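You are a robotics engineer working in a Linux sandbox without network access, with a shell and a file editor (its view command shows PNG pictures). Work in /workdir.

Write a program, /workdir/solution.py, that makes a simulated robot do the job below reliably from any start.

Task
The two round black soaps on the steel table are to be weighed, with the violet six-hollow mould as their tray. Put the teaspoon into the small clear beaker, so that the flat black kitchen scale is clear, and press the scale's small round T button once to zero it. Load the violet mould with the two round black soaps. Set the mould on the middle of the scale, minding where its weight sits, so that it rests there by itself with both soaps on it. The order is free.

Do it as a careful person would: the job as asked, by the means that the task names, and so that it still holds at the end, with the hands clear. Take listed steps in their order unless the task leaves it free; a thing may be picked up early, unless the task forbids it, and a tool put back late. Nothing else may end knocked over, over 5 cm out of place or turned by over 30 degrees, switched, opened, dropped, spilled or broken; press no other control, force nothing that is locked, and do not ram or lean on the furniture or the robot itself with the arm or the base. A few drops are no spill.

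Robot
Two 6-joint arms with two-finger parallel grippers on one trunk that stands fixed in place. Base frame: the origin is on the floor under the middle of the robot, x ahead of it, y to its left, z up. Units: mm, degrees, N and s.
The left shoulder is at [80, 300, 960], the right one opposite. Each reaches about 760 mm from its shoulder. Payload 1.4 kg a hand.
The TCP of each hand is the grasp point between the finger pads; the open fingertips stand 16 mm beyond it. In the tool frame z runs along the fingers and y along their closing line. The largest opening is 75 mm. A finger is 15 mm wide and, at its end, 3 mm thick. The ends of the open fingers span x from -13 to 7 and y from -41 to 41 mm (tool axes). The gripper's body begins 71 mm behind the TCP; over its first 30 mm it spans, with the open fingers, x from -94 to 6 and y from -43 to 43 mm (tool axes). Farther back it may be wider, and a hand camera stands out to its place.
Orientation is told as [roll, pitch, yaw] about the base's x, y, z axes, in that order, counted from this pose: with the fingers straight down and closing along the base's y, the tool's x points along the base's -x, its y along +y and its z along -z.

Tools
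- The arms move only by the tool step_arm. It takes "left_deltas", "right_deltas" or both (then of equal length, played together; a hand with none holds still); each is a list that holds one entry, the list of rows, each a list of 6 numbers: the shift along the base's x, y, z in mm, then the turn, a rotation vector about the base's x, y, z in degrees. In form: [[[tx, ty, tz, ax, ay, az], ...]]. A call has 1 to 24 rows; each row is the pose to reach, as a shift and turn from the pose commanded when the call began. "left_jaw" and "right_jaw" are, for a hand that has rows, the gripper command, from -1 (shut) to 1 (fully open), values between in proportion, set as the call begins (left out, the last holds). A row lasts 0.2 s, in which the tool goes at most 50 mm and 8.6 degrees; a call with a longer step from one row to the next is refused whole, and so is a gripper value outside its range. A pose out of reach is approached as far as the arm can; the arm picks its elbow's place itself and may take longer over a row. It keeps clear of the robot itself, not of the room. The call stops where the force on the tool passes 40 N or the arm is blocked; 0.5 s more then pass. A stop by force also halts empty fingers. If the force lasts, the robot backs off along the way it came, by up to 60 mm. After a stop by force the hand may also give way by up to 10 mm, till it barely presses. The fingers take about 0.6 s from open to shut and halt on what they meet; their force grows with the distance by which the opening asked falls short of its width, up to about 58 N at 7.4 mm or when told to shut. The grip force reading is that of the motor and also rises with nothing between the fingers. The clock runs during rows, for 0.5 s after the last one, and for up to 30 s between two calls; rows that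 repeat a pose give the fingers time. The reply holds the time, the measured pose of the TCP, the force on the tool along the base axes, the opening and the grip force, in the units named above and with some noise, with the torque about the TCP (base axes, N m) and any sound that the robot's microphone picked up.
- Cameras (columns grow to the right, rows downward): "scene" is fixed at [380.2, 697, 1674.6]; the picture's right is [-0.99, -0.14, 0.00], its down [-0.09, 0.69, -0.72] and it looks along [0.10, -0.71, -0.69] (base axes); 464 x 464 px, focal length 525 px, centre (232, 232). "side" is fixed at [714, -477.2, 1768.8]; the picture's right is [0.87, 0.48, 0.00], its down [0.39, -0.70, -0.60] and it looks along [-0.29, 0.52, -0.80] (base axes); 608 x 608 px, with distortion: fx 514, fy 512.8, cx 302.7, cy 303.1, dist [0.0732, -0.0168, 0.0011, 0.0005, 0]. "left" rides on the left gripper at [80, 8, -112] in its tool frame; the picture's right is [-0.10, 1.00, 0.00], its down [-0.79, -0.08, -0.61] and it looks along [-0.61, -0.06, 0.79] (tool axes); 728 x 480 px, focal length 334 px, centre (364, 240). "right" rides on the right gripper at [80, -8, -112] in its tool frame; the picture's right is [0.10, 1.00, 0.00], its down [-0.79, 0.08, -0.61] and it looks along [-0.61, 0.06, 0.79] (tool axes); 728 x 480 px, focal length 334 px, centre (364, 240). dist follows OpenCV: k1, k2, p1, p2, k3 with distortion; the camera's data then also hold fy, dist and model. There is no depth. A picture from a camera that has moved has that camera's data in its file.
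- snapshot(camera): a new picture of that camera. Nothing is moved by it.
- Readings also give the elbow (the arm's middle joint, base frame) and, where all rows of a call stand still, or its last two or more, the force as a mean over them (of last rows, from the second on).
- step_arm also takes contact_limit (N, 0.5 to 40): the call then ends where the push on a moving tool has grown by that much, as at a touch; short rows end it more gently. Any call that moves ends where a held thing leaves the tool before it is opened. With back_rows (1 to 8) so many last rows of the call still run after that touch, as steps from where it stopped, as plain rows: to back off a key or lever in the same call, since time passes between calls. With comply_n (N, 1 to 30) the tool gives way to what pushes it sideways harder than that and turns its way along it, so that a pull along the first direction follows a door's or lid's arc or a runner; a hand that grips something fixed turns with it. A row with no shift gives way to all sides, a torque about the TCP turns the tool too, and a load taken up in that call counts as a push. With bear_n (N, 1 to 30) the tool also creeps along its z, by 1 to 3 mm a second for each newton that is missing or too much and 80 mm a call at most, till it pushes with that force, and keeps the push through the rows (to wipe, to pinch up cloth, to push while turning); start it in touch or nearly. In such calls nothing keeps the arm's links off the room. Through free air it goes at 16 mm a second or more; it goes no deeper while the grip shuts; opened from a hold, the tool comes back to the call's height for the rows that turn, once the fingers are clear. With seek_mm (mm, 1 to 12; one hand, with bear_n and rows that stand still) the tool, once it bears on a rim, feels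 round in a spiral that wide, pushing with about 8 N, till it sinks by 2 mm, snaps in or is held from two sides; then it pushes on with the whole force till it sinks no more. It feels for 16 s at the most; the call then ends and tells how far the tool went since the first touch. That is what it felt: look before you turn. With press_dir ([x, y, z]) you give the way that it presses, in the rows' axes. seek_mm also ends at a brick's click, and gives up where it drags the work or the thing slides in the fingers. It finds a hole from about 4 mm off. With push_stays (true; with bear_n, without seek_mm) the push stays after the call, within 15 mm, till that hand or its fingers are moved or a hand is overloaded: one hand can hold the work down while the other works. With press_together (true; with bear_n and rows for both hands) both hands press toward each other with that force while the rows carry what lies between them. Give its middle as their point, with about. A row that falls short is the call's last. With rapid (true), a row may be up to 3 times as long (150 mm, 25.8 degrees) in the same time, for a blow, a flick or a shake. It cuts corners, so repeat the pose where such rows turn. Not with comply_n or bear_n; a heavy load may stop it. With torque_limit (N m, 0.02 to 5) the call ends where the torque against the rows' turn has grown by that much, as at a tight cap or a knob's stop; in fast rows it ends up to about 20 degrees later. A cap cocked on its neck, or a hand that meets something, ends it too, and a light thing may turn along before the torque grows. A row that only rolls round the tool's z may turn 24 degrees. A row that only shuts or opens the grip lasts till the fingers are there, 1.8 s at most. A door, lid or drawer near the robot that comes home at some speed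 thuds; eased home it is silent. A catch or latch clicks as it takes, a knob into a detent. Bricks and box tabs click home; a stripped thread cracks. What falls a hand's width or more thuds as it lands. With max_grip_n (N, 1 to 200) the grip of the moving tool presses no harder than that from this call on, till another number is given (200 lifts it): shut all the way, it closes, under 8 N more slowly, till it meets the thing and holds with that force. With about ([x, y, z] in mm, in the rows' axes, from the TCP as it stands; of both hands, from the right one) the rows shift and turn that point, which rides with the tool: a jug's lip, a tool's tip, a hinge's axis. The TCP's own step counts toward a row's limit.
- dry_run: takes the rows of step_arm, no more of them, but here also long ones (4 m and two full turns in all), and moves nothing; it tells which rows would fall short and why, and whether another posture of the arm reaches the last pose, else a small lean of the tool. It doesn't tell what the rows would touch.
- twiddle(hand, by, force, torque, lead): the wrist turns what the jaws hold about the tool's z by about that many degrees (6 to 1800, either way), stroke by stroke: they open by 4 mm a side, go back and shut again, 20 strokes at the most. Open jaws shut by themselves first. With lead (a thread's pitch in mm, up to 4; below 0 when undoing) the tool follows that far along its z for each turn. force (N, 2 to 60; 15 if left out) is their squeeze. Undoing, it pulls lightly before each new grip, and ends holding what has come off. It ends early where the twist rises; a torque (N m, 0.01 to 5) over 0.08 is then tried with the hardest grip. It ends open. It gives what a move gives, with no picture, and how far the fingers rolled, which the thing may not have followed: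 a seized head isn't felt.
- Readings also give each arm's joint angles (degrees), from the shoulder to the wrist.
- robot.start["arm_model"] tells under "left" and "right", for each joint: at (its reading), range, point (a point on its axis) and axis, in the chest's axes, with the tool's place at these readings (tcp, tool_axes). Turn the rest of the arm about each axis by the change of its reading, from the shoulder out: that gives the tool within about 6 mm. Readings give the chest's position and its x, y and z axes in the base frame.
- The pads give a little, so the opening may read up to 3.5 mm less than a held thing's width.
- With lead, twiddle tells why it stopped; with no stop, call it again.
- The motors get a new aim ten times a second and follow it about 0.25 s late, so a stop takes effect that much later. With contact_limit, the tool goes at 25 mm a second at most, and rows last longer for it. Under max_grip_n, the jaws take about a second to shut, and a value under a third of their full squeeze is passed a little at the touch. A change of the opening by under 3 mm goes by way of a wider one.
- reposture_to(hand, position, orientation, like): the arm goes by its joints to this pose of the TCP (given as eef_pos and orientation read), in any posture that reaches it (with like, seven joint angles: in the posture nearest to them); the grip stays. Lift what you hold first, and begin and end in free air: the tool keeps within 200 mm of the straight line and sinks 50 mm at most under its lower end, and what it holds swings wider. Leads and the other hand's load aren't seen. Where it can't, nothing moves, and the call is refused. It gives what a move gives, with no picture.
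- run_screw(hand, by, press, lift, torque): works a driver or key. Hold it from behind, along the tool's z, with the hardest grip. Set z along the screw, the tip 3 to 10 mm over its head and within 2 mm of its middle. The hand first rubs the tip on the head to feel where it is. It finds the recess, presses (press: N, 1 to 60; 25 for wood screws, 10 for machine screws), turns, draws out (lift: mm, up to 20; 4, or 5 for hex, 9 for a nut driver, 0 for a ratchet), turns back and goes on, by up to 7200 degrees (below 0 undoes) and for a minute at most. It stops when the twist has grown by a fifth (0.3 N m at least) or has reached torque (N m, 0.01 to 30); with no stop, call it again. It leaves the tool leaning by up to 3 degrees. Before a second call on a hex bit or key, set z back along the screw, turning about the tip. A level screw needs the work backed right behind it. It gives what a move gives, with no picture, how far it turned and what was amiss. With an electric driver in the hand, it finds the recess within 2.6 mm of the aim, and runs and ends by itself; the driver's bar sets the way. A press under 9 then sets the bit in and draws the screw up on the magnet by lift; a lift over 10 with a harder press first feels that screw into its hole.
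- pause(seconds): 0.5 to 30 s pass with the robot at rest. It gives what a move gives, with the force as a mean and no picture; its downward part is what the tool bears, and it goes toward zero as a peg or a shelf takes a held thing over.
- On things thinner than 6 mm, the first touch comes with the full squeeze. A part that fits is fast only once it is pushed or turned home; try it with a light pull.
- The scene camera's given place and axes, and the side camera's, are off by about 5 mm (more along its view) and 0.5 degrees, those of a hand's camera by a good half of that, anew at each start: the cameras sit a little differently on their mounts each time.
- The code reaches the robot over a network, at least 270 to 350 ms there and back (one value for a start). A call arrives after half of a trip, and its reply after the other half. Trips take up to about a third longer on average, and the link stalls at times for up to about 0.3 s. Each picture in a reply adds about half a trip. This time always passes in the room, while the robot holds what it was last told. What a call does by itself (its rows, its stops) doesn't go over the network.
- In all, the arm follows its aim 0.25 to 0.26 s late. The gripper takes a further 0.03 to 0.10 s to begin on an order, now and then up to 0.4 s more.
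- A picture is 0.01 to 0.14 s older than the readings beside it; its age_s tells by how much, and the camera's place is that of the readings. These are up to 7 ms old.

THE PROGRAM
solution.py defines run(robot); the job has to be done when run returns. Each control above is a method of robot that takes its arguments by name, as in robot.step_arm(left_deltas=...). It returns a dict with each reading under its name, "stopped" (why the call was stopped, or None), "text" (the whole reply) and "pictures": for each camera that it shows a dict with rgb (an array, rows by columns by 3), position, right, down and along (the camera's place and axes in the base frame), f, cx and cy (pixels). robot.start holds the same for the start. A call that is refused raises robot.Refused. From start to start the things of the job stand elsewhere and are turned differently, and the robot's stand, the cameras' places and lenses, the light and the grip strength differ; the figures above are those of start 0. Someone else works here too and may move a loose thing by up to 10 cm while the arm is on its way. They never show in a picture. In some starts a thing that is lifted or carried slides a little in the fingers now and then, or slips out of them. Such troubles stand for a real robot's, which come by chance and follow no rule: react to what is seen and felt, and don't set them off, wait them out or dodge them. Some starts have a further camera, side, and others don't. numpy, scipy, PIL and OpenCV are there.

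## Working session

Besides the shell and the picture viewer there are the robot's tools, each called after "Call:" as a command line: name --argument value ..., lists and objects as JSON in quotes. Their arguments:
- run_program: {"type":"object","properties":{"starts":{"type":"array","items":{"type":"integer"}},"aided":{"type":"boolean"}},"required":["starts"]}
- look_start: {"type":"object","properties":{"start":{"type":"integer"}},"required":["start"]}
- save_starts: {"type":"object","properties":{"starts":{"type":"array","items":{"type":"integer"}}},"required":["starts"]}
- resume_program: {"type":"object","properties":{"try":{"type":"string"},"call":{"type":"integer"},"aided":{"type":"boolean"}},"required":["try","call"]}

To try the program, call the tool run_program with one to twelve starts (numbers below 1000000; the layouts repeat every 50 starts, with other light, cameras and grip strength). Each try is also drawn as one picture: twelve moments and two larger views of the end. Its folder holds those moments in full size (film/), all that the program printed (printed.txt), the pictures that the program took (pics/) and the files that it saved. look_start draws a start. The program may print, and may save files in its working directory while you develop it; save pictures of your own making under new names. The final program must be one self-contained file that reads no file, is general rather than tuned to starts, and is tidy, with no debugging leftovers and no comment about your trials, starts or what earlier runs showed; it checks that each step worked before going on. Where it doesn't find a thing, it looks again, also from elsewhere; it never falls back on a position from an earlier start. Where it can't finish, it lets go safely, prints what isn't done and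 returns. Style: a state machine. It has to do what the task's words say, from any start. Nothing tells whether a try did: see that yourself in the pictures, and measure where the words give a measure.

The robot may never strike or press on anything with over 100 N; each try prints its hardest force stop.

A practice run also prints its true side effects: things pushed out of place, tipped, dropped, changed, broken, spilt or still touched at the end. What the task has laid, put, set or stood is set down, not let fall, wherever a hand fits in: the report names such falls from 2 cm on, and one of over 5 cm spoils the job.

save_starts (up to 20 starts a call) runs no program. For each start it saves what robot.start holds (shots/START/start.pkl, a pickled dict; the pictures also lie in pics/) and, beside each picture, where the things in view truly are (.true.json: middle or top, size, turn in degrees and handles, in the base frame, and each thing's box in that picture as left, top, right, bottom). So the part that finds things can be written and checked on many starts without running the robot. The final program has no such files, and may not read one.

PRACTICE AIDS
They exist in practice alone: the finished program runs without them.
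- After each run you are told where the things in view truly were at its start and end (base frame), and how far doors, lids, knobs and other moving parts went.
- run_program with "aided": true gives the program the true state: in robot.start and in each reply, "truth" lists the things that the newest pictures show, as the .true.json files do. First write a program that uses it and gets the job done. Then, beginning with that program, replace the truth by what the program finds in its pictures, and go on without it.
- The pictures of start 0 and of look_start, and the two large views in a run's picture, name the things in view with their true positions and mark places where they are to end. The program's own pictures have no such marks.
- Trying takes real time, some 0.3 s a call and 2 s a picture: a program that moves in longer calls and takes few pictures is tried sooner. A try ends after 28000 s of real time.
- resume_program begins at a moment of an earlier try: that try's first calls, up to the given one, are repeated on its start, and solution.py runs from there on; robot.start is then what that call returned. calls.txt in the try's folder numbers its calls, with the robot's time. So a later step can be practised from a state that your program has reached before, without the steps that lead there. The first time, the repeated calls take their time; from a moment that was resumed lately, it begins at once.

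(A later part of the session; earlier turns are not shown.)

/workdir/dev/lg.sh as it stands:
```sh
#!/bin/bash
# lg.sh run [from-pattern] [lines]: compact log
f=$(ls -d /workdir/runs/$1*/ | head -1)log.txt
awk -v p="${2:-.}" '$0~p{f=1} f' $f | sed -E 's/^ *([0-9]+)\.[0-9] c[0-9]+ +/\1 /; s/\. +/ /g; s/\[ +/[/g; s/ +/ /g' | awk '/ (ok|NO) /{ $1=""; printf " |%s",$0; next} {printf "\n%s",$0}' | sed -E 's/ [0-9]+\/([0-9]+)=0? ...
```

Call:
run_program --starts '[26,23,44,49,32,54,101,102,103,104,105,106]' --aided true

```text
start 26: the program ran to its end; ended at 320 s after 166 calls; force stops 0; side effects: none; picture: runs/027_start26/film.png
truly, at the start (base frame, mm): teaspoon middle [673.0, 32.0, 925.0], turned 46.0 degrees; lab beaker middle [676.0, 227.0, 947.0], turned 130.0 degrees; kitchen scale tare button middle [534.0, -5.0, 919.0], slid to -0.0 (shut 0.0, open 2.0); round charcoal soap middle [530.0, -380.0, 912.0], turned -90.0 degrees; left violet soap mould middle [570.0, -180.0, 915.0], turned 0.0 degrees; round charcoal soap middle [650.0, -380.0, 912.0], turned -90.0 degrees; kitchen scale pan top [638.0, 50.0, 918.0], turned -90.0 degrees; kitchen scale middle [620.0, 50.0, 909.0], turned -90.0 degrees; splash goggles middle [816.0, 441.0, 919.0], turned -87.0 degrees
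truly, at the end (base frame, mm): teaspoon middle [697.0, 233.0, 971.0], turned -150.0 degrees; lab beaker middle [676.0, 227.0, 947.0], turned 130.0 degrees; kitchen scale tare button middle [534.0, -5.0, 919.0], slid to -0.0 (shut 0.0, open 2.0); round charcoal soap middle [641.0, 3.0, 960.0], turned -57.0 degrees; left violet soap mould middle [633.0, 51.0, 933.0], turned 5.0 degrees; round charcoal soap middle [595.0, 75.0, 960.0], turned -40.0 degrees; kitchen scale pan top [638.0, 50.0, 918.0], turned -90.0 degrees
truly, parts that move: kitchen scale tare button slides from 0 (shut) to 2 (open) mm: -0 at the start, -0 to 2 on the way, -0 at the end; blender's run key slides from 0 (shut) to 2 (open) mm: -0 at the start, -0 to -0 on the way, -0 at the end; induction plate heat dial turns from 210 (shut) to 0 (open) degrees: 210 at the start, 210 to 210 on the way, 210 at the end
Done.

start 23: the program ran to its end; ended at 385 s after 235 calls; force stops 0; side effects: left mould was dropped, not set down; left violet soap mould was let fall 13 cm into its place; picture: runs/027_start23/film.png
truly, at the start (base frame, mm): teaspoon middle [673.0, 145.0, 925.0], turned -138.0 degrees; lab beaker middle [688.0, 333.0, 947.0], turned 43.0 degrees; kitchen scale tare button middle [534.0, 95.0, 919.0], slid to -0.0 (shut 0.0, open 2.0); round charcoal soap middle [530.0, -280.0, 912.0], turned -90.0 degrees; left violet soap mould middle [570.0, -80.0, 915.0], turned 0.0 degrees; round charcoal soap middle [650.0, -280.0, 912.0], turned -90.0 degrees; kitchen scale pan top [638.0, 150.0, 918.0], turned -90.0 degrees; kitchen scale middle [620.0, 150.0, 909.0], turned -90.0 degrees
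truly, at the end (base frame, mm): teaspoon middle [709.0, 331.0, 971.0], turned 164.0 degrees; lab beaker middle [688.0, 333.0, 947.0], turned 43.0 degrees; kitchen scale tare button middle [534.0, 95.0, 919.0], slid to -0.0 (shut 0.0, open 2.0); round charcoal soap middle [642.0, 90.0, 960.0], turned -51.0 degrees; left violet soap mould middle [666.0, 77.0, 933.0], turned 5.0 degrees; round charcoal soap middle [653.0, 153.0, 960.0], turned -72.0 degrees; kitchen scale pan top [638.0, 150.0, 918.0], turned -90.0 degrees; kitchen scale middle [620.0, 150.0, 909.0], turned -90.0 degrees
truly, parts that move: kitchen scale tare button slides from 0 (shut) to 2 (open) mm: -0 at the start, -0 to 2 on the way, -0 at the end; induction plate heat dial turns from 210 (shut) to 0 (open) degrees: 210 at the start, 210 to 210 on the way, 210 at the end
clear_scale: the spoon is not where it was
set_mould: the left arm was stopped: stopped in row 21 (left hand): the held thing left the tool; the commanded pose is now the measured one
set_mould: no hand can bring the mould to the scale
set_mould: no hand can bring the mould to the scale
set_mould: no hand can bring the mould to the scale
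set_mould: no hand can bring the mould to the scale
set_mould: no hand can bring the mould to the scale
set_mould: no hand can bring the mould to the scale
set_mould: no hand can bring the mould to the scale
set_mould: no hand can bring the mould to the scale
set_mould: no hand can bring the mould to the scale
set_mould: no hand can bring the mould to the scale
set_mould: no hand can bring the mould to the scale
set_mould: no hand can bring the mould to the scale
set_mould: no hand can bring the mould to the scale
Not done: setting the mould on the middle of the scale
Not done: the last check

start 44: the program ran to its end; ended at 284 s after 162 calls; force stops 0; side effects: none; picture: runs/027_start44/film.png
truly, at the start (base frame, mm): teaspoon middle [611.0, 154.0, 925.0], turned -132.0 degrees; lab beaker middle [586.0, 444.0, 947.0], turned 56.0 degrees; kitchen scale tare button middle [534.0, 95.0, 919.0], slid to -0.0 (shut 0.0, open 2.0); round charcoal soap middle [530.0, -280.0, 912.0], turned -90.0 degrees; left violet soap mould middle [570.0, -80.0, 915.0], turned 0.0 degrees; round charcoal soap middle [650.0, -280.0, 912.0], turned -90.0 degrees; kitchen scale pan top [638.0, 150.0, 918.0], turned -90.0 degrees; kitchen scale middle [620.0, 150.0, 909.0], turned -90.0 degrees
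truly, at the end (base frame, mm): teaspoon middle [580.0, 449.0, 964.0], turned -16.0 degrees; lab beaker middle [586.0, 444.0, 947.0], turned 56.0 degrees; round charcoal soap middle [651.0, 112.0, 960.0], turned -64.0 degrees; left violet soap mould middle [635.0, 150.0, 933.0], turned 10.0 degrees; round charcoal soap middle [638.0, 191.0, 960.0], turned -55.0 degrees; kitchen scale pan top [638.0, 150.0, 918.0], turned -90.0 degrees; kitchen scale middle [620.0, 150.0, 909.0], turned -90.0 degrees
truly, parts that move: kitchen scale tare button slides from 0 (shut) to 2 (open) mm: -0 at the start, -0 to 2 on the way, -0 at the end; blender's run key slides from 0 (shut) to 2 (open) mm: -0 at the start, -0 to -0 on the way, -0 at the end
Done.

start 49: the program ran to its end; ended at 379 s after 196 calls; force stops 0; side effects: none; picture: runs/027_start49/film.png
truly, at the start (base frame, mm): teaspoon middle [617.0, 72.0, 925.0], turned -103.0 degrees; lab beaker middle [589.0, 212.0, 947.0], turned -67.0 degrees; kitchen scale tare button middle [484.0, -5.0, 919.0], slid to -0.0 (shut 0.0, open 2.0); round charcoal soap middle [480.0, -380.0, 912.0], turned -90.0 degrees; left violet soap mould middle [520.0, -180.0, 915.0], turned 0.0 degrees; round charcoal soap middle [600.0, -380.0, 912.0], turned -90.0 degrees; kitchen scale pan top [588.0, 50.0, 918.0], turned -90.0 degrees; kitchen scale middle [570.0, 50.0, 909.0], turned -90.0 degrees
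truly, at the end (base frame, mm): teaspoon middle [595.0, 220.0, 964.0], turned 134.0 degrees; lab beaker middle [590.0, 229.0, 947.0], turned -55.0 degrees; kitchen scale tare button middle [484.0, -5.0, 919.0], slid to -0.0 (shut 0.0, open 2.0); round charcoal soap middle [557.0, -32.0, 957.0], turned -74.0 degrees; left violet soap mould middle [584.0, 56.0, 933.0], turned 10.0 degrees; round charcoal soap middle [579.0, 90.0, 960.0], turned -57.0 degrees; kitchen scale pan top [588.0, 50.0, 918.0], turned -90.0 degrees; kitchen scale middle [570.0, 50.0, 909.0], turned -90.0 degrees
truly, parts that move: kitchen scale tare button slides from 0 (shut) to 2 (open) mm: -0 at the start, -0 to 2 on the way, -0 at the end
Done.

start 32: the program ran to its end; ended at 670 s after 341 calls; force stops 0; side effects: none; picture: runs/027_start32/film.png
truly, at the start (base frame, mm): teaspoon middle [585.0, 182.0, 925.0], turned -155.0 degrees; lab beaker middle [646.0, 381.0, 947.0], turned -68.0 degrees; kitchen scale tare button middle [534.0, 95.0, 919.0], slid to -0.0 (shut 0.0, open 2.0); round charcoal soap middle [530.0, -280.0, 912.0], turned -90.0 degrees; left violet soap mould middle [570.0, -80.0, 915.0], turned 0.0 degrees; round charcoal soap middle [650.0, -280.0, 912.0], turned -90.0 degrees; kitchen scale pan top [638.0, 150.0, 918.0], turned -90.0 degrees; kitchen scale middle [620.0, 150.0, 909.0], turned -90.0 degrees
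truly, at the end (base frame, mm): teaspoon middle [667.0, 390.0, 972.0], turned -136.0 degrees; lab beaker middle [646.0, 381.0, 947.0], turned -68.0 degrees; kitchen scale tare button middle [534.0, 95.0, 919.0], slid to -0.0 (shut 0.0, open 2.0); round charcoal soap middle [656.0, 115.0, 960.0], turned -63.0 degrees; left violet soap mould middle [637.0, 151.0, 933.0], turned 10.0 degrees; round charcoal soap middle [640.0, 193.0, 960.0], turned -55.0 degrees; kitchen scale pan top [638.0, 150.0, 918.0], turned -90.0 degrees; kitchen scale middle [620.0, 150.0, 909.0], turned -90.0 degrees
truly, parts that move: kitchen scale tare button slides from 0 (shut) to 2 (open) mm: -0 at the start, -0 to 2 on the way, -0 at the end; induction plate heat dial turns from 210 (shut) to 0 (open) degrees: 210 at the start, 210 to 210 on the way, 210 at the end
clear_scale: the left arm was stopped: stopped in row 8 (left hand): the held thing left the tool; the commanded pose is now the measured one
insert_spoon: the beaker is out of reach with this grip
clear_scale: the spoon is not where it was
clear_scale: the spoon is not where it was
clear_scale: the spoon is not where it was
clear_scale: the spoon is not held well (0.1 mm)
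Done.

start 54: the program ran to its end; ended at 257 s after 146 calls; force stops 0; side effects: none; picture: runs/027_start54/film.png
truly, at the start (base frame, mm): teaspoon middle [612.0, 74.0, 925.0], turned 12.0 degrees; lab beaker middle [515.0, 307.0, 947.0], turned -51.0 degrees; kitchen scale tare button middle [484.0, 45.0, 919.0], slid to -0.0 (shut 0.0, open 2.0); round charcoal soap middle [480.0, -330.0, 912.0], turned -90.0 degrees; left violet soap mould middle [520.0, -130.0, 915.0], turned 0.0 degrees; round charcoal soap middle [600.0, -330.0, 912.0], turned -90.0 degrees; kitchen scale pan top [588.0, 100.0, 918.0], turned -90.0 degrees; kitchen scale middle [570.0, 100.0, 909.0], turned -90.0 degrees
truly, at the end (base frame, mm): teaspoon middle [532.0, 321.0, 971.0], turned -138.0 degrees; lab beaker middle [515.0, 308.0, 947.0], turned -51.0 degrees; kitchen scale tare button middle [484.0, 45.0, 919.0], slid to -0.0 (shut 0.0, open 2.0); round charcoal soap middle [602.0, 48.0, 960.0], turned -62.0 degrees; left violet soap mould middle [587.0, 96.0, 933.0], turned 9.0 degrees; round charcoal soap middle [590.0, 136.0, 960.0], turned -53.0 degrees; kitchen scale pan top [588.0, 100.0, 918.0], turned -90.0 degrees; kitchen scale middle [570.0, 100.0, 909.0], turned -90.0 degrees
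truly, parts that move: kitchen scale tare button slides from 0 (shut) to 2 (open) mm: -0 at the start, -0 to 2 on the way, -0 at the end; blender's run key slides from 0 (shut) to 2 (open) mm: -0 at the start, -0 to -0 on the way, -0 at the end
Done.

start 101: the program ran to its end; ended at 328 s after 183 calls; force stops 0; side effects: none; picture: runs/027_start101/film.png
truly, at the start (base frame, mm): teaspoon middle [622.0, 109.0, 925.0], turned -156.0 degrees; lab beaker middle [455.0, 442.0, 947.0], turned 13.0 degrees; kitchen scale tare button middle [484.0, 95.0, 919.0], slid to -0.0 (shut 0.0, open 2.0); round charcoal soap middle [480.0, -280.0, 912.0], turned -90.0 degrees; left violet soap mould middle [520.0, -80.0, 915.0], turned 0.0 degrees; round charcoal soap middle [600.0, -280.0, 912.0], turned -90.0 degrees; kitchen scale pan top [588.0, 150.0, 918.0], turned -90.0 degrees; kitchen scale middle [570.0, 150.0, 909.0], turned -90.0 degrees
truly, at the end (base frame, mm): teaspoon middle [466.0, 436.0, 962.0], turned 133.0 degrees; lab beaker middle [456.0, 443.0, 947.0], turned 13.0 degrees; kitchen scale tare button middle [484.0, 95.0, 919.0], slid to -0.0 (shut 0.0, open 2.0); round charcoal soap middle [602.0, 111.0, 960.0], turned -57.0 degrees; left violet soap mould middle [586.0, 148.0, 933.0], turned 10.0 degrees; round charcoal soap middle [590.0, 188.0, 960.0], turned -53.0 degrees; kitchen scale pan top [588.0, 150.0, 918.0], turned -90.0 degrees; kitchen scale middle [570.0, 150.0, 909.0], turned -90.0 degrees
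truly, parts that move: kitchen scale tare button slides from 0 (shut) to 2 (open) mm: -0 at the start, -0 to 2 on the way, -0 at the end
insert_spoon: the left arm was stopped: stopped in row 11 (left hand): the held thing left the tool; the commanded pose is now the measured one
Done.

start 102: the program ran to its end; ended at 300 s after 174 calls; force stops 0; side effects: none; picture: runs/027_start102/film.png
truly, at the start (base frame, mm): teaspoon middle [622.0, 128.0, 925.0], turned 119.0 degrees; lab beaker middle [452.0, 356.0, 947.0], turned -168.0 degrees; kitchen scale tare button middle [484.0, 45.0, 919.0], slid to -0.0 (shut 0.0, open 2.0); round charcoal soap middle [480.0, -330.0, 912.0], turned -90.0 degrees; left violet soap mould middle [520.0, -130.0, 915.0], turned 0.0 degrees; round charcoal soap middle [600.0, -330.0, 912.0], turned -90.0 degrees; kitchen scale pan top [588.0, 100.0, 918.0], turned -90.0 degrees; kitchen scale middle [570.0, 100.0, 909.0], turned -90.0 degrees
truly, at the end (base frame, mm): teaspoon middle [456.0, 351.0, 964.0], turned 135.0 degrees; lab beaker middle [452.0, 356.0, 947.0], turned -168.0 degrees; kitchen scale tare button middle [484.0, 45.0, 919.0], slid to -0.0 (shut 0.0, open 2.0); round charcoal soap middle [605.0, 68.0, 960.0], turned -51.0 degrees; left violet soap mould middle [588.0, 104.0, 933.0], turned 10.0 degrees; round charcoal soap middle [591.0, 146.0, 960.0], turned -50.0 degrees; kitchen scale pan top [588.0, 100.0, 918.0], turned -90.0 degrees; kitchen scale middle [570.0, 100.0, 909.0], turned -90.0 degrees
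truly, parts that move: kitchen scale tare button slides from 0 (shut) to 2 (open) mm: -0 at the start, -0 to 2 on the way, -0 at the end
load_soap: the soap 1 is not where it was
Done.

start 103: the program ran to its end; ended at 321 s after 189 calls; force stops 0; side effects: none; picture: runs/027_start103/film.png
truly, at the start (base frame, mm): teaspoon middle [556.0, 98.0, 925.0], turned -174.0 degrees; lab beaker middle [467.0, 223.0, 947.0], turned -140.0 degrees; kitchen scale tare button middle [484.0, -5.0, 919.0], slid to -0.0 (shut 0.0, open 2.0); round charcoal soap middle [480.0, -380.0, 912.0], turned -90.0 degrees; left violet soap mould middle [520.0, -180.0, 915.0], turned 0.0 degrees; round charcoal soap middle [600.0, -380.0, 912.0], turned -90.0 degrees; kitchen scale pan top [588.0, 50.0, 918.0], turned -90.0 degrees; kitchen scale middle [570.0, 50.0, 909.0], turned -90.0 degrees
truly, at the end (base frame, mm): teaspoon middle [473.0, 228.0, 963.0], turned -143.0 degrees; lab beaker middle [467.0, 223.0, 947.0], turned -140.0 degrees; kitchen scale tare button middle [484.0, -5.0, 919.0], slid to -0.0 (shut 0.0, open 2.0); round charcoal soap middle [600.0, 18.0, 960.0], turned -41.0 degrees; left violet soap mould middle [584.0, 54.0, 933.0], turned 10.0 degrees; round charcoal soap middle [588.0, 97.0, 960.0], turned -53.0 degrees; kitchen scale pan top [588.0, 50.0, 918.0], turned -90.0 degrees; kitchen scale middle [570.0, 50.0, 909.0], turned -90.0 degrees
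truly, parts that move: kitchen scale tare button slides from 0 (shut) to 2 (open) mm: -0 at the start, -0 to 2 on the way, -0 at the end
load_soap: the soap 1 is not where it was
Done.

start 104: the program ran to its end; ended at 1003 s after 501 calls; force stops 2, the hardest at 40 N; side effects: beaker was pushed out of place; picture: runs/027_start104/film.png
truly, at the start (base frame, mm): teaspoon middle [612.0, 74.0, 925.0], turned 12.0 degrees; lab beaker middle [515.0, 307.0, 947.0], turned -51.0 degrees; kitchen scale tare button middle [484.0, 45.0, 919.0], slid to -0.0 (shut 0.0, open 2.0); round charcoal soap middle [480.0, -330.0, 912.0], turned -90.0 degrees; left violet soap mould middle [520.0, -130.0, 915.0], turned 0.0 degrees; round charcoal soap middle [600.0, -330.0, 912.0], turned -90.0 degrees; kitchen scale pan top [588.0, 100.0, 918.0], turned -90.0 degrees; kitchen scale middle [570.0, 100.0, 909.0], turned -90.0 degrees
truly, at the end (base frame, mm): teaspoon middle [503.0, 362.0, 966.0], turned 167.0 degrees; lab beaker middle [494.0, 369.0, 947.0], turned -58.0 degrees; round charcoal soap middle [603.0, 61.0, 960.0], turned -61.0 degrees; left violet soap mould middle [585.0, 97.0, 933.0], turned 9.0 degrees; round charcoal soap middle [593.0, 142.0, 960.0], turned -50.0 degrees; kitchen scale pan top [588.0, 100.0, 918.0], turned -90.0 degrees; kitchen scale middle [570.0, 100.0, 909.0], turned -90.0 degrees
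truly, parts that move: kitchen scale tare button slides from 0 (shut) to 2 (open) mm: -0 at the start, -0 to 2 on the way, -0 at the end; blender's run key slides from 0 (shut) to 2 (open) mm: -0 at the start, -0 to -0 on the way, -0 at the end; induction plate heat dial turns from 210 (shut) to 0 (open) degrees: 210 at the start, 210 to 210 on the way, 210 at the end
clear_scale: the left arm was stopped: stopped in row 4 (left hand): the held thing left the tool; the commanded pose is now the measured one
insert_spoon: the left arm was stopped: stopped in row 24 (left hand): the held thing left the tool; the commanded pose is now the measured one
clear_scale: the left arm was stopped: stopped in row 3 (left hand): the force on the tool passed its limit at 40 N (the readings are from after the stop); the commanded pose is now the measured one
clear_scale: the spoon is not held well (0.1 mm)
clear_scale: the spoon is not held well (0.2 mm)
clear_scale: the left arm was stopped: stopped in row 3 (left hand): the force on the tool passed its limit at 40 N (the readings are from after the stop); the commanded pose is now the measured one
clear_scale: the spoon is not held well (0.0 mm)
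clear_scale: the spoon is not held well (0.1 mm)
clear_scale: the spoon is not held well (0.0 mm)
clear_scale: the spoon is not held well (0.1 mm)
clear_scale: the spoon is not where it was
Done.

start 105: the program ran to its end; ended at 241 s after 144 calls; force stops 0; side effects: none; picture: runs/027_start105/film.png
truly, at the start (base frame, mm): teaspoon middle [553.0, 180.0, 925.0], turned -28.0 degrees; lab beaker middle [473.0, 423.0, 947.0], turned -124.0 degrees; kitchen scale tare button middle [484.0, 95.0, 919.0], slid to -0.0 (shut 0.0, open 2.0); round charcoal soap middle [480.0, -280.0, 912.0], turned -90.0 degrees; left violet soap mould middle [520.0, -80.0, 915.0], turned 0.0 degrees; round charcoal soap middle [600.0, -280.0, 912.0], turned -90.0 degrees; kitchen scale pan top [588.0, 150.0, 918.0], turned -90.0 degrees; kitchen scale middle [570.0, 150.0, 909.0], turned -90.0 degrees
truly, at the end (base frame, mm): teaspoon middle [470.0, 429.0, 964.0], turned -69.0 degrees; lab beaker middle [473.0, 423.0, 947.0], turned -125.0 degrees; kitchen scale tare button middle [484.0, 95.0, 919.0], slid to -0.0 (shut 0.0, open 2.0); round charcoal soap middle [601.0, 113.0, 960.0], turned -62.0 degrees; left violet soap mould middle [584.0, 150.0, 933.0], turned 10.0 degrees; round charcoal soap middle [587.0, 190.0, 960.0], turned -54.0 degrees; kitchen scale pan top [588.0, 150.0, 918.0], turned -90.0 degrees; kitchen scale middle [570.0, 150.0, 909.0], turned -90.0 degrees
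truly, parts that move: kitchen scale tare button slides from 0 (shut) to 2 (open) mm: -0 at the start, -0 to 2 on the way, -0 at the end
Done.

start 106: the program ran to its end; ended at 291 s after 169 calls; force stops 0; side effects: none; picture: runs/027_start106/film.png
truly, at the start (base frame, mm): teaspoon middle [616.0, 64.0, 925.0], turned 154.0 degrees; lab beaker middle [480.0, 271.0, 947.0], turned 31.0 degrees; kitchen scale tare button middle [484.0, 45.0, 919.0], slid to -0.0 (shut 0.0, open 2.0); round charcoal soap middle [480.0, -330.0, 912.0], turned -90.0 degrees; left violet soap mould middle [520.0, -130.0, 915.0], turned 0.0 degrees; round charcoal soap middle [600.0, -330.0, 912.0], turned -90.0 degrees; kitchen scale pan top [588.0, 100.0, 918.0], turned -90.0 degrees; kitchen scale middle [570.0, 100.0, 909.0], turned -90.0 degrees
truly, at the end (base frame, mm): teaspoon middle [494.0, 257.0, 969.0], turned 133.0 degrees; lab beaker middle [481.0, 271.0, 947.0], turned 31.0 degrees; kitchen scale tare button middle [484.0, 45.0, 919.0], slid to -0.0 (shut 0.0, open 2.0); round charcoal soap middle [599.0, 64.0, 960.0], turned -35.0 degrees; left violet soap mould middle [586.0, 101.0, 933.0], turned 9.0 degrees; round charcoal soap middle [587.0, 142.0, 960.0], turned -53.0 degrees; kitchen scale pan top [588.0, 100.0, 918.0], turned -90.0 degrees; kitchen scale middle [570.0, 100.0, 909.0], turned -90.0 degrees
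truly, parts that move: kitchen scale tare button slides from 0 (shut) to 2 (open) mm: -0 at the start, -0 to 2 on the way, -0 at the end
load_soap: the soap 2 is not where it was
Done.
```

```bash
cd /workdir/dev; ./lg.sh 027_start23 "== set_mould" 42; echo; echo; ./lg.sh 027_start49 "== load_soap" 100 | grep -v "^[0-9]* [lr] [0-9]*r" | cut -c1-200
```

```text
259 ===== set_mould 
259 pic 45 scene
259 pic 46 side | ok mould n239 .97 s1 [1 -1.6] 0 | ok scale n134 .99 s1 [1.9 1.6] 1 | ok soap 1 n53 .79 s0 [2.4 -2.2] | ok soap 2 n43 .81 s1 [2.5 -3 ] | ok beaker n105 .71 s0 [1.9 1.9] | ok mould n199 .95 s2 [1 -1.4] 0 | ok scale n133 .57 s1 [1.7 1.4] 1 | ok 
264 r 11r [290 -341 1068.] tilt 15 miss [-1.5 0.5 -0.2] 0.3 w 75.1 F 1 mg 4 
264 -- take left mould
270 l 17r [523 -43 973.] tilt 50 miss [-1.3 -1.4 -1.8] 0.3 w 56.9 F 8 mg 6 
270 pic 47 left | ok mould n201 .83 s6 [1 -1.2] 0 | NO scale n52 .35 s1 [1.8 1.5] 1 | ok soap 1 n50 .40 s0 [2.1 -2.4] | ok soap 2 n41 .37 s0 [2.6 -2.7]
271 l 1r [524 -41 949.] tilt 50 miss [-0.6 0.2 -3.2] 0.6 w 56.9 F 2 mg 16 
273 l 1r [524 -42 953.] tilt 50 miss [-0.1 0.1 1 ] 0.2 w 56.9 F 8 mg 16 
273 pic 48 left | ok mould n186 .81 s3 [1 -1.1] 0 | NO scale n49 .18 s1 [1.8 1.5] 1 | NO soap 1 n47 .23 s0 [2.2 -2.4] | NO soap 2 n30 .00 s0 [2.6 -2.6]
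275 l 1r [523 -41 952.] tilt 50 miss [-0.9 0.7 -0.3] 0.2 w 56.9 F 3 mg 16 
276 l 1r [525 -43 954.] tilt 50 miss [1 -0.9 2.6] 0.6 w 56.9 F 3 mg 16 
277 l 1r [524 -42 952.] tilt 50 miss [-0.6 -0 -0.1] 0.2 w 56.9 F 4 mg 16 
279 l 4r [525 -40 927.] tilt 50 miss [0.6 1.3 2.5] 0.4 w 56.9 F 2 mg 17 
281 l 1r [524 -43 927.] tilt 50 miss [-0.9 -1.1 1.8] 0.6 w 56.9 F 3 mg 18 T
283 l jaw 0 -> 18.9
283 -- carry left
291 l 26r [516 -33 1118.] tilt 56 miss [0.8 0.4 -12.7] 1.4 w 18.9 F 10 mg -0 [-0.1 1.2 -4.6 1.9 -0 0.1] [-0.1 0.6 -0.4 0.4 -0.1 0.1]
295 !! stopped in row 21 (left hand): the held thing left the tool; the commanded pose is now the measured one ['heard: thud']
295 l 22r [584 153 1098.] tilt 53 miss [-3.8 -33.8 11.7] 3.7 w 0.0 F 1 mg 4 [4 0.8 -0.3 2.2 2.3 3.2] [0 0 0 0 0 0.]
295 ===== recover the left arm was stopped: stopped in row 21 (left hand): the held thing left the tool; the commanded pose is now the measured one
298 l jaw 56 -> 56.3
301 l 11r [284 337 1066.] tilt 10 miss [-2.3 -1 -1.2] 0.5 w 75.1 F 2 mg 4 
301 pic 49 scene
301 pic 50 side | NO mould n311 .25 s0 [-31.3 40 ] 0 | ok scale n65 .97 s1 [1.7 1.4] 1 | ok beaker n105 .71 s0 [2.1 1.9] | NO mould n311 .15 s1 [-31.3 40 ] 0 | ok scale n69 .68 s1 [1.7 1.4] 1 | ok beaker n105 .68 s0 [2.1 1.9]
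301 -- find mould
305 l 9r [534 146 1054.] tilt 35 miss [0.3 -2.8 -1 ] 0.4 w 75.1 F 4 mg 6 
305 pic 51 left | NO mould n310 .09 s2 [-31.3 40 ] 0 | ok scale n28 1.00 s3 [1.6 1.2] 1 | ok beaker n80 .50 s0 [2.1 1.9]
305 cand mould [(0.64, [668.0, 75.0, 917.0]), (0.42, [703.0, 114.0, 917.0]), (0.33, [733.0, 19.0, 900.0])] | ok mould n292 .75 s1 [-0.2 0.4] 1
305 -- find scale
309 l 1r [529 175 1039.] tilt 30 miss [-0.8 0.1 -1 ] 0.3 w 75.1 F 12 mg 11 
309 pic 52 left | ok mould n249 .71 s6 [0.1 1 ] 1 | ok scale n112 .88 s2 [1.8 1 ] 1 | NO beaker n105 .31 s1 [2.1 1.9]
309 -- find soap 1
312 l 9r [285 338 1067.] tilt 10 miss [-1.4 0 -0.1] 0.2 w 75.1 F 3 mg 4 
316 r 10r [488 -88 1065.] tilt 35 miss [1.4 2.4 -0.4] 0.5 w 75.1 F 11 mg 5 
316 pic 53 right | ok mould n267 .88 s9 [0.4 0.6] 1 | ok scale n75 1.00 s1 [1.8 0.9] 1 | NO beaker n65 .25 s0 [2.1 1.8]
316 cand soap 1 [(0.28, [639.0, 88.0, 948.0]), (0.27, [641.0, 90.0, 948.0]), (0.22, [551.0, 86.0, 917.0])]
319 r 4r [504 -112 1059.] tilt 34 miss [2.2 2 -5.6] 0.8 w 75.1 F 7 mg 4 
319 pic 54 right | ok mould n251 .66 s2 [0.5 0.5] 1 | ok scale n75 .99 s1 [1.7 0.9] 1
319 cand soap 1 [(0.29, [639.0, 88.0, 948.0]), (0.25, [523.0, 26.0, 900.0]), (0.24, [639.0, 88.0, 948.0])]
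319 pic 55 scene



203 ===== load_soap 
203 pic 32 scene
203 pic 33 side | ok mould n304 1.00 s0 [2.2 -1.2] 0 | ok scale n165 .98 s1 [1.1 -0.9] 0 | ok soap 1 n53 .89 s1 [4.2 -1.4] | ok soap 2 n53 .77 s1 [5.1 -1 ] | ok beaker n105 .82 s1 [0.5 -1.4] | ok moul
208 -- take right soap 2
211 pic 34 right | ok mould n35 .83 s1 [2.5 -1 ] 0 | ok soap 2 n58 .83 s0 [5.4 -0.7]
215 pic 35 right | ok mould n35 .77 s1 [2.5 -1 ] 0 | ok soap 2 n58 .76 s0 [5.5 -0.6]
222 r jaw 0 -> 63.1
222 -- carry right
230 pic 36 right | ok mould n131 .71 s2 [2.8 -1 ] 0 | ok scale n63 .95 s7 [2.6 -0 ] 0 | NO beaker n43 .00 s0 [1 -1.]
230 -- set_down right
238 r jaw 75 -> 74.9
240 pic 37 right | ok mould n150 .75 s2 [2.8 -2.5] 0 | ok scale n83 .96 s7 [3.1 0.2] 0 | ok soap 2 n58 .76 s1 [2.4 -4.3] | NO beaker n88 .19 s0 [1.4 -0.5]
240 ===== load_soap 
240 pic 38 scene
240 pic 39 side | ok mould n225 .98 s1 [3 -1.5] 0 | ok scale n170 .95 s2 [3.3 0.6] 0 | ok soap 1 n53 .89 s0 [5.7 -0.4] | ok soap 2 n46 .61 s2 [3.7 -3.4] | ok beaker n105 .75 s0 [1.3 -0.5] | ok mould n
240 -- take right soap 1
244 pic 40 right | ok mould n109 .92 s1 [3.1 -1.2] 0 | ok soap 1 n59 .81 s1 [5.2 -0.8]
247 pic 41 right | ok mould n91 .76 s2 [3.1 -1 ] 0 | ok soap 1 n58 .78 s0 [5.3 -0.9]
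257 r jaw 0 -> 62.7
257 -- carry right
264 pic 42 right | ok mould n137 .74 s3 [3 -0.9] 0 | ok scale n34 1.00 s0 [3 0.6] 0 | ok soap 2 n28 1.00 s0 [3.5 -3.1] | NO beaker n29 .00 s0 [1.4 -0.5]
264 -- set_down right
271 r jaw 75 -> 74.9
273 pic 43 right | ok mould n160 .76 s1 [3.4 -2.3] 0 | ok scale n45 1.00 s3 [3.1 0.6] 0 | ok soap 1 n59 .78 s1 [3 -3.2] | ok soap 2 n44 .75 s1 [3.6 -2.7] | NO beaker n36 .00 s0 [1.4 0 ]
273 ===== set_mould 
273 pic 44 scene
273 pic 45 side | ok mould n212 .94 s1 [3.1 -1.1] 0 | ok scale n170 .98 s2 [3.1 1.1] 0 | ok soap 1 n34 .62 s1 [3 -2.8] | ok soap 2 n53 .85 s1 [3.9 -2.3] | ok beaker n105 .74 s0 [1.4 0 ] | ok mould n11
273 -- take right mould
278 pic 46 right | ok mould n183 .74 s4 [3.3 -0.7] 0 | NO scale n66 .44 s2 [3 1.] 0 | ok soap 1 n55 .44 s0 [3.2 -2.5] | ok soap 2 n55 .62 s0 [4 -2.2]
281 pic 47 right | ok mould n162 .80 s1 [3.3 -0.8] 0 | NO scale n58 .33 s2 [3 1.] 0 | NO soap 1 n34 .00 s0 [3.2 -2.6] | NO soap 2 n43 .49 s0 [4 -2.2]
289 r jaw 0 -> 19.2
289 -- carry right
299 pic 48 scene
299 pic 49 side | ok scale n56 .98 s0 [3 1.] 0 | ok beaker n105 .76 s0 [1.4 0.1] | ok scale n87 1.00 s0 [3 1.1] 0
299 -- set_down right
337 r jaw 56 -> 56.6
339 ===== inspect 
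339 -- find mould
347 pic 50 left | ok mould n240 .84 s10 [1.2 -0.1] 1 | ok scale n46 .76 s0 [3.1 -0.3] 1 | NO soap 1 n54 .00 s0 [48.8 43.6] | ok soap 2 n55 .58 s2 [11.8 1.6] | ok beaker n61 .57 s0 [2.1 -0.7]
347 -- find scale
349 pic 51 left | ok mould n228 .89 s6 [1.1 -0.6] 1 | ok scale n61 .82 s2 [3 -0.9] 1 | NO soap 1 n54 .00 s0 [48.8 43.6] | ok soap 2 n48 .60 s2 [6.4 0.2] | ok beaker n73 .53 s0 [2.9 -0.6]
349 -- find soap 1
352 pic 52 left | ok mould n202 .87 s2 [1.9 -0.4] 1 | NO soap 1 n55 .00 s0 [48.8 43.6] | ok soap 2 n55 .56 s0 [6.6 0.2] | NO beaker n22 .86 s0 [2.9 -0.6]
352 cand soap 1 [(0.6, [630.0, -90.0, 900.0]), (0.52, [556.0, -28.0, 948.0]), (0.51, [553.0, -22.0, 948.0])] | NO soap 1 n52 .38 s1 [72.8 -57.7]
355 pic 53 left | ok mould n207 .87 s5 [2.1 -0.2] 1 | NO scale n19 .37 s0 [4 -0.6] 1 | ok soap 2 n56 .64 s1 [5.7 0.5]
355 cand soap 1 [(0.58, [614.0, -102.0, 900.0]), (0.47, [553.0, -14.0, 948.0]), (0.44, [552.0, -16.0, 948.0])] | NO soap 1 n31 .55 s2 [56.8 -69.7]
355 pic 54 scene
355 pic 55 side
355 cand soap 1 [(0.74, [568.0, -28.0, 948.0]), (0.3, [790.0, 256.0, 900.0]), (0.24, [470.0, -216.0, 900.0])]
355 cand soap 1 [(0.72, [560.0, -36.0, 948.0]), (0.26, [490.0, -30.0, 917.0]), (0.25, [776.0, 330.0, 900.0])]
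365 pic 56 right | ok mould n268 .87 s1 [2.1 -0.2] 1 | ok scale n57 .93 s8 [3.8 -0.1] 1 | ok soap 2 n45 .49 s0 [5.4 0.6] | NO beaker n37 .41 s0 [3 -0.7]
365 cand soap 1 [(0.7, [558.0, -34.0, 948.0]), (0.31, [475.0, 45.0, 917.0]), (0.28, [491.0, -28.0, 917.0])] | ok soap 1 n55 .69 s0 [2.3 1.5]
365 -- find soap 2
```

View /workdir/runs/027_start23/film.png

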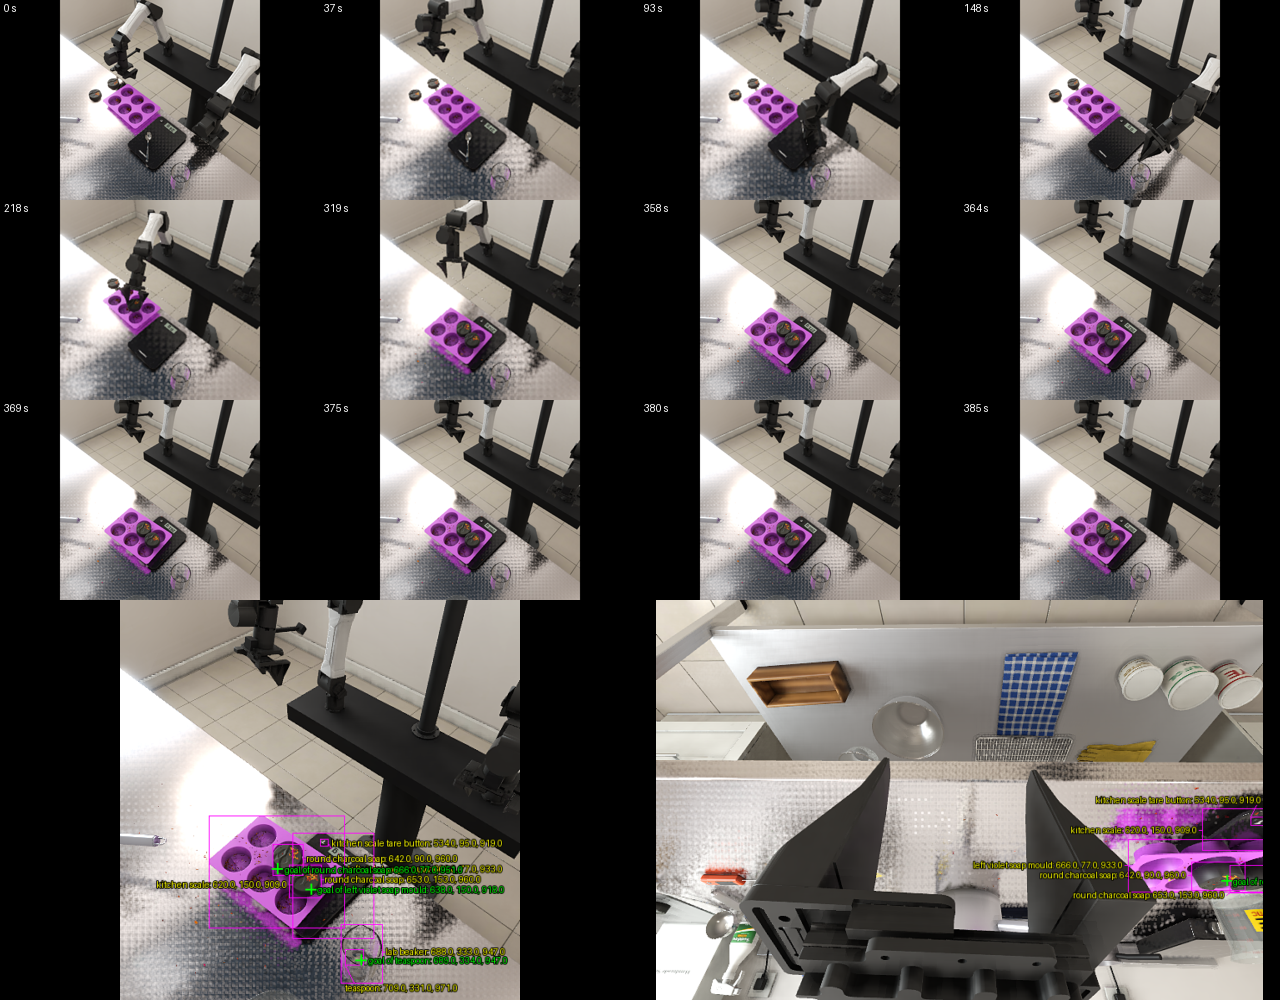

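```bash
cd /workdir/dev; for s in 49 26; do ./lg.sh 027_start$s "== set_mould" 40 | sed -n '/jaw 0/,/jaw 56/p' | cut -c1-150; done; for f in ../runs/02[0-7]_*/log.txt; do awk '/== set_mould/{f=1} f&&/-- carry/{getline; print FILENAME,$0; exit}' $f; done | awk '{print $1,$8}' | sed 's/.*runs.//; s/_start/./; s/.log.txt//' | tr '\n' ';'
```

```text
289 r jaw 0 -> 19.2
289 -- carry right
294 r 20r [479 -141 1085.] tilt 51 miss [0.5 -0.3 1.2] 0.8 w 19.2 F 7 mg 24 
299 r 20r [512 59 1169.] tilt 65 miss [-0.5 -0.8 3.1] 0.3 w 19.2 F 8 mg 3 
299 pic 48 scene
299 pic 49 side | ok scale n56 .98 s0 [3 1.] 0 | ok beaker n105 .76 s0 [1.4 0.1] | ok scale n87 1.00 s0 [3 1.1] 0
299 -- set_down right
307 r 25r [439 -11 1329.] tilt 87 miss [3 0.5 -6.7] 0.8 w 19.2 F 3 mg 3 
333 r 102r [536 85 951.] tilt 51 miss [-0.3 2.8 10.7] 1.0 w 18.4 F 7 mg 11 T [-0.4 0.3 1.3 -0.8 -0.6 0.2] [-0.2 0.6 0.4 -0.4 -0.3 -0 ]
335 r 4r [536 85 948.] tilt 51 miss [-0.1 3 8.8] 0.8 w 18.4 F 4 mg 11 T
337 r jaw 56 -> 56.6
242 r jaw 0 -> 19.1
242 -- carry right
247 r 20r [526 -217 1085.] tilt 50 miss [1.1 -1 1.1] 0.6 w 19.1 F 4 mg 22 
253 r 21r [562 -12 1182.] tilt 68 miss [0.9 0.3 2.8] 0.5 w 18.7 F 9 mg 4 
253 pic 45 scene
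253 pic 46 side | ok scale n109 .92 s1 [0.7 3.1] -1 | ok beaker n105 .90 s0 [-0.3 4.4] | ok scale n133 .96 s0 [0.7 3.1] -1 | ok beaker n105 .73 s0 [-0
253 -- set_down right
262 r 29r [452 -87 1361.] tilt 94 miss [0.1 0.8 -5.6] 0.6 w 18.7 F 4 mg 5 
289 r 113r [593 11 947.] tilt 51 miss [-0.3 0.9 6.7] 1.0 w 18.7 F 11 mg 10 T
291 r 2r [592 11 945.] tilt 50 miss [-1 0.6 5.7] 0.6 w 18.7 F 6 mg 10 T
293 r jaw 56 -> 56.1
020.0 off;020.10 off;020.11 off;020.13 off;020.2 off;020.3 off;020.5 off;020.6 off;020.7 off;020.8 off;021.1 off;021.12 off;021.23 off;021.30 off;021.32 off;021.33 off;021.41 off;022.17 off;022.23 off;022.26 off;022.3 off;022.30 off;022.41 off;024.10 off;024.17 off;024.2 off;024.23 off;024.3 off;024.30 off;024.41 off;024.44 off;024.49 off;027.101 962.];027.102 -171.;027.103 -224.;027.104 964.];027.105 965.];027.106 970.];027.23 -33.;027.26 -217.;027.32 972.];027.44 969.];027.49 -141.;027.54 970.];
```

```bash
cd /workdir/dev; ./lg.sh 027_start104 "== insert_spoon" 150 | grep -v "^[0-9]* [lr] [0-9]*r.*[^T]$" | cut -c1-210 | head -64
```

```text
126 ===== insert_spoon 
131 !! stopped in row 24 (left hand): the held thing left the tool; the commanded pose is now the measured one []
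131 ===== recover the left arm was stopped: stopped in row 24 (left hand): the held thing left the tool; the commanded pose is now the measured one
133 l jaw 22 -> 21.9
137 pic 25 scene
137 pic 26 side | ok mould n311 1.00 s0 [-9.2 1.7] -0 | ok scale n169 .97 s1 [-6.3 1.5] 0 | ok soap 1 n52 1.00 s0 [-10.7 0.6] | ok soap 2 n52 .94 s0 [-10.2 1.7] | ok beaker n105 .67 s0 [-3.5 -1 ] | ok mould n31
137 -- find mould
141 pic 27 right | ok mould n276 .89 s1 [-8.8 1.8] -0 | ok scale n100 .78 s1 [-6.1 1.6] 0 | ok soap 1 n54 .70 s0 [-10.4 0.7] | NO beaker n60 .33 s0 [-3.4 -0.5]
141 -- find scale
148 pic 28 left | ok mould n246 1.00 s1 [-8.9 1.8] -0 | ok scale n152 .89 s2 [-6.1 1.5] 0 | ok soap 1 n53 .70 s0 [-10.5 0.7]
148 -- find soap 1
155 pic 29 right | ok mould n142 .96 s1 [-8.8 1.9] -0 | ok soap 1 n55 .87 s0 [-10.4 0.8] | NO soap 2 n22 1.00 s0 [-9.9 2 ]
155 -- find soap 2
157 pic 30 right | ok mould n247 .96 s8 [-9 1.7] -0 | ok scale n27 1.00 s2 [-6.2 1.4] 0 | ok soap 1 n54 .93 s0 [-10.5 0.7] | ok soap 2 n56 1.00 s0 [-10 1.8]
157 ===== seek_spoon 
163 pic 31 left | ok mould n238 1.00 s1 [-9 1.7] -0 | ok scale n155 .91 s2 [-6.2 1.4] 0 | ok soap 1 n53 .70 s0 [-10.5 0.7]
163 cand spoon [(0.37, [479.0, 8.0, 900.0]), (0.36, [480.0, 24.0, 917.0]), (0.35, [504.0, 5.0, 900.0])]
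168 pic 32 left | ok mould n235 .89 s8 [-9 1.7] -0 | ok scale n133 .92 s1 [-6.3 1.3] 0 | NO soap 1 n21 .29 s0 [-10.6 0.6] | NO soap 2 n53 .28 s0 [-10.1 1.8]
168 cand spoon [(0.35, [514.0, 20.0, 917.0]), (0.35, [510.0, 20.0, 917.0]), (0.34, [479.0, 9.0, 900.0])]
175 pic 33 scene
175 pic 34 side
175 spot_spoon True [566 292 900.1] -144 {'name': 'teaspoon', 'centre': [577.0, 295.0, 907.0], 'size': [140.0, 29.0, 14.0], 'yaw': -143.0, 'tilt': 5, 'foot_top_z': [899.0, 915.0], 'handles': [[592.0, 306.0, 907
175 ===== make_room 
175 ===== clear_scale 
175 PLAN along,flip,pitch,lean [-40, 180, 32, -20] skew -30 relay
175 -- take left spoon
184 pic 35 left | NO scale n18 .89 s0 [-6.3 1.3] 0 | NO beaker n29 .28 s0 [-3.7 -0.7]
186 !! stopped in row 3 (left hand): the force on the tool passed its limit at 40 N (the readings are from after the stop); the commanded pose is now the measured one []
186 ===== recover the left arm was stopped: stopped in row 3 (left hand): the force on the tool passed its limit at 40 N (the readings are from after the stop); the commanded pose is now the measured one
191 pic 36 scene
191 pic 37 side | ok mould n311 1.00 s0 [-9 1.6] -0 | ok scale n169 .96 s1 [-6.3 1.3] 0 | ok soap 1 n52 1.00 s0 [-10.5 0.6] | ok soap 2 n52 .94 s0 [-10 1.8] | ok beaker n105 .69 s0 [-3.7 -0.7] | ok mould n311 1
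191 ===== make_room 
191 ===== clear_scale 
191 PLAN along,flip,pitch,lean [-40, 180, 32, -20] skew -30 relay
191 -- take left spoon
200 pic 38 left | NO scale n19 .89 s0 [-6.1 1.4] 0 | NO beaker n30 .17 s0 [-3.6 -0.4]
205 pic 39 left
209 l 3r [602 292 927.] tilt 38 miss [2 -0.2 6.3] 0.9 w 49.2 F 8 mg 13 T
215 l jaw 0 -> 0.1
215 ===== recover the spoon is not held well (0.1 mm)
217 l jaw 22 -> 22.0
223 pic 40 scene
223 pic 41 side | ok mould n311 1.00 s0 [-8.8 1.7] -0 | ok scale n169 .97 s1 [-6.1 1.4] 0 | ok soap 1 n52 1.00 s0 [-10.3 0.7] | ok soap 2 n52 .94 s0 [-9.8 1.8] | ok beaker n105 .68 s0 [-3.6 -0.3] | ok mould n31
223 -- find mould
226 pic 42 right | ok mould n271 .87 s1 [-8.7 1.8] -0 | ok scale n101 .77 s0 [-6.1 1.4] 0 | ok soap 1 n54 .74 s0 [-10.2 0.7] | NO beaker n58 .31 s0 [-3.6 -0.1]
226 -- find scale
233 pic 43 left | ok mould n251 1.00 s1 [-8.7 1.8] -0 | ok scale n158 .89 s1 [-6 1.4] 0 | ok soap 1 n53 .72 s0 [-10.3 0.7]
233 -- find soap 1
240 pic 44 right | ok mould n142 .95 s2 [-8.7 1.8] -0 | ok soap 1 n55 .82 s0 [-10.2 0.8] | NO soap 2 n24 1.00 s0 [-9.7 2 ]
240 -- find soap 2
242 pic 45 right | ok mould n249 .96 s6 [-8.7 1.8] -0 | ok scale n28 1.00 s1 [-6.1 1.4] 0 | ok soap 1 n54 .94 s0 [-10.2 0.8] | ok soap 2 n56 1.00 s0 [-9.7 1.9]
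242 ===== seek_spoon 
248 pic 46 left | ok mould n242 1.00 s1 [-8.7 1.7] -0 | ok scale n156 .92 s2 [-6.1 1.3] 0 | ok soap 1 n53 .72 s0 [-10.2 0.7]
248 cand spoon [(0.39, [478.0, 8.0, 900.0]), (0.36, [481.0, 24.0, 917.0]), (0.35, [504.0, 5.0, 900.0])]
253 pic 47 left | ok mould n228 .91 s6 [-8.7 1.7] -0 | ok scale n132 .90 s1 [-6.1 1.3] 0 | NO soap 1 n20 .25 s0 [-10.3 0.7] | NO soap 2 n52 .27 s0 [-9.7 1.8]
253 cand spoon [(0.36, [541.0, 17.0, 917.0]), (0.36, [479.0, 9.0, 900.0]), (0.33, [511.0, 20.0, 917.0])]
260 pic 48 scene
260 pic 49 side
260 spot_spoon True [568 292 900.2] -144 {'name': 'teaspoon', 'centre': [577.0, 295.0, 907.0], 'size': [140.0, 29.0, 14.0], 'yaw': -143.0, 'tilt': 5, 'foot_top_z': [899.0, 915.0], 'handles': [[592.0, 306.0, 907
260 ===== make_room 
260 ===== clear_scale 
260 PLAN along,flip,pitch,lean [-40, 180, 10, 20] skew 15 relay
260 -- take left spoon
```

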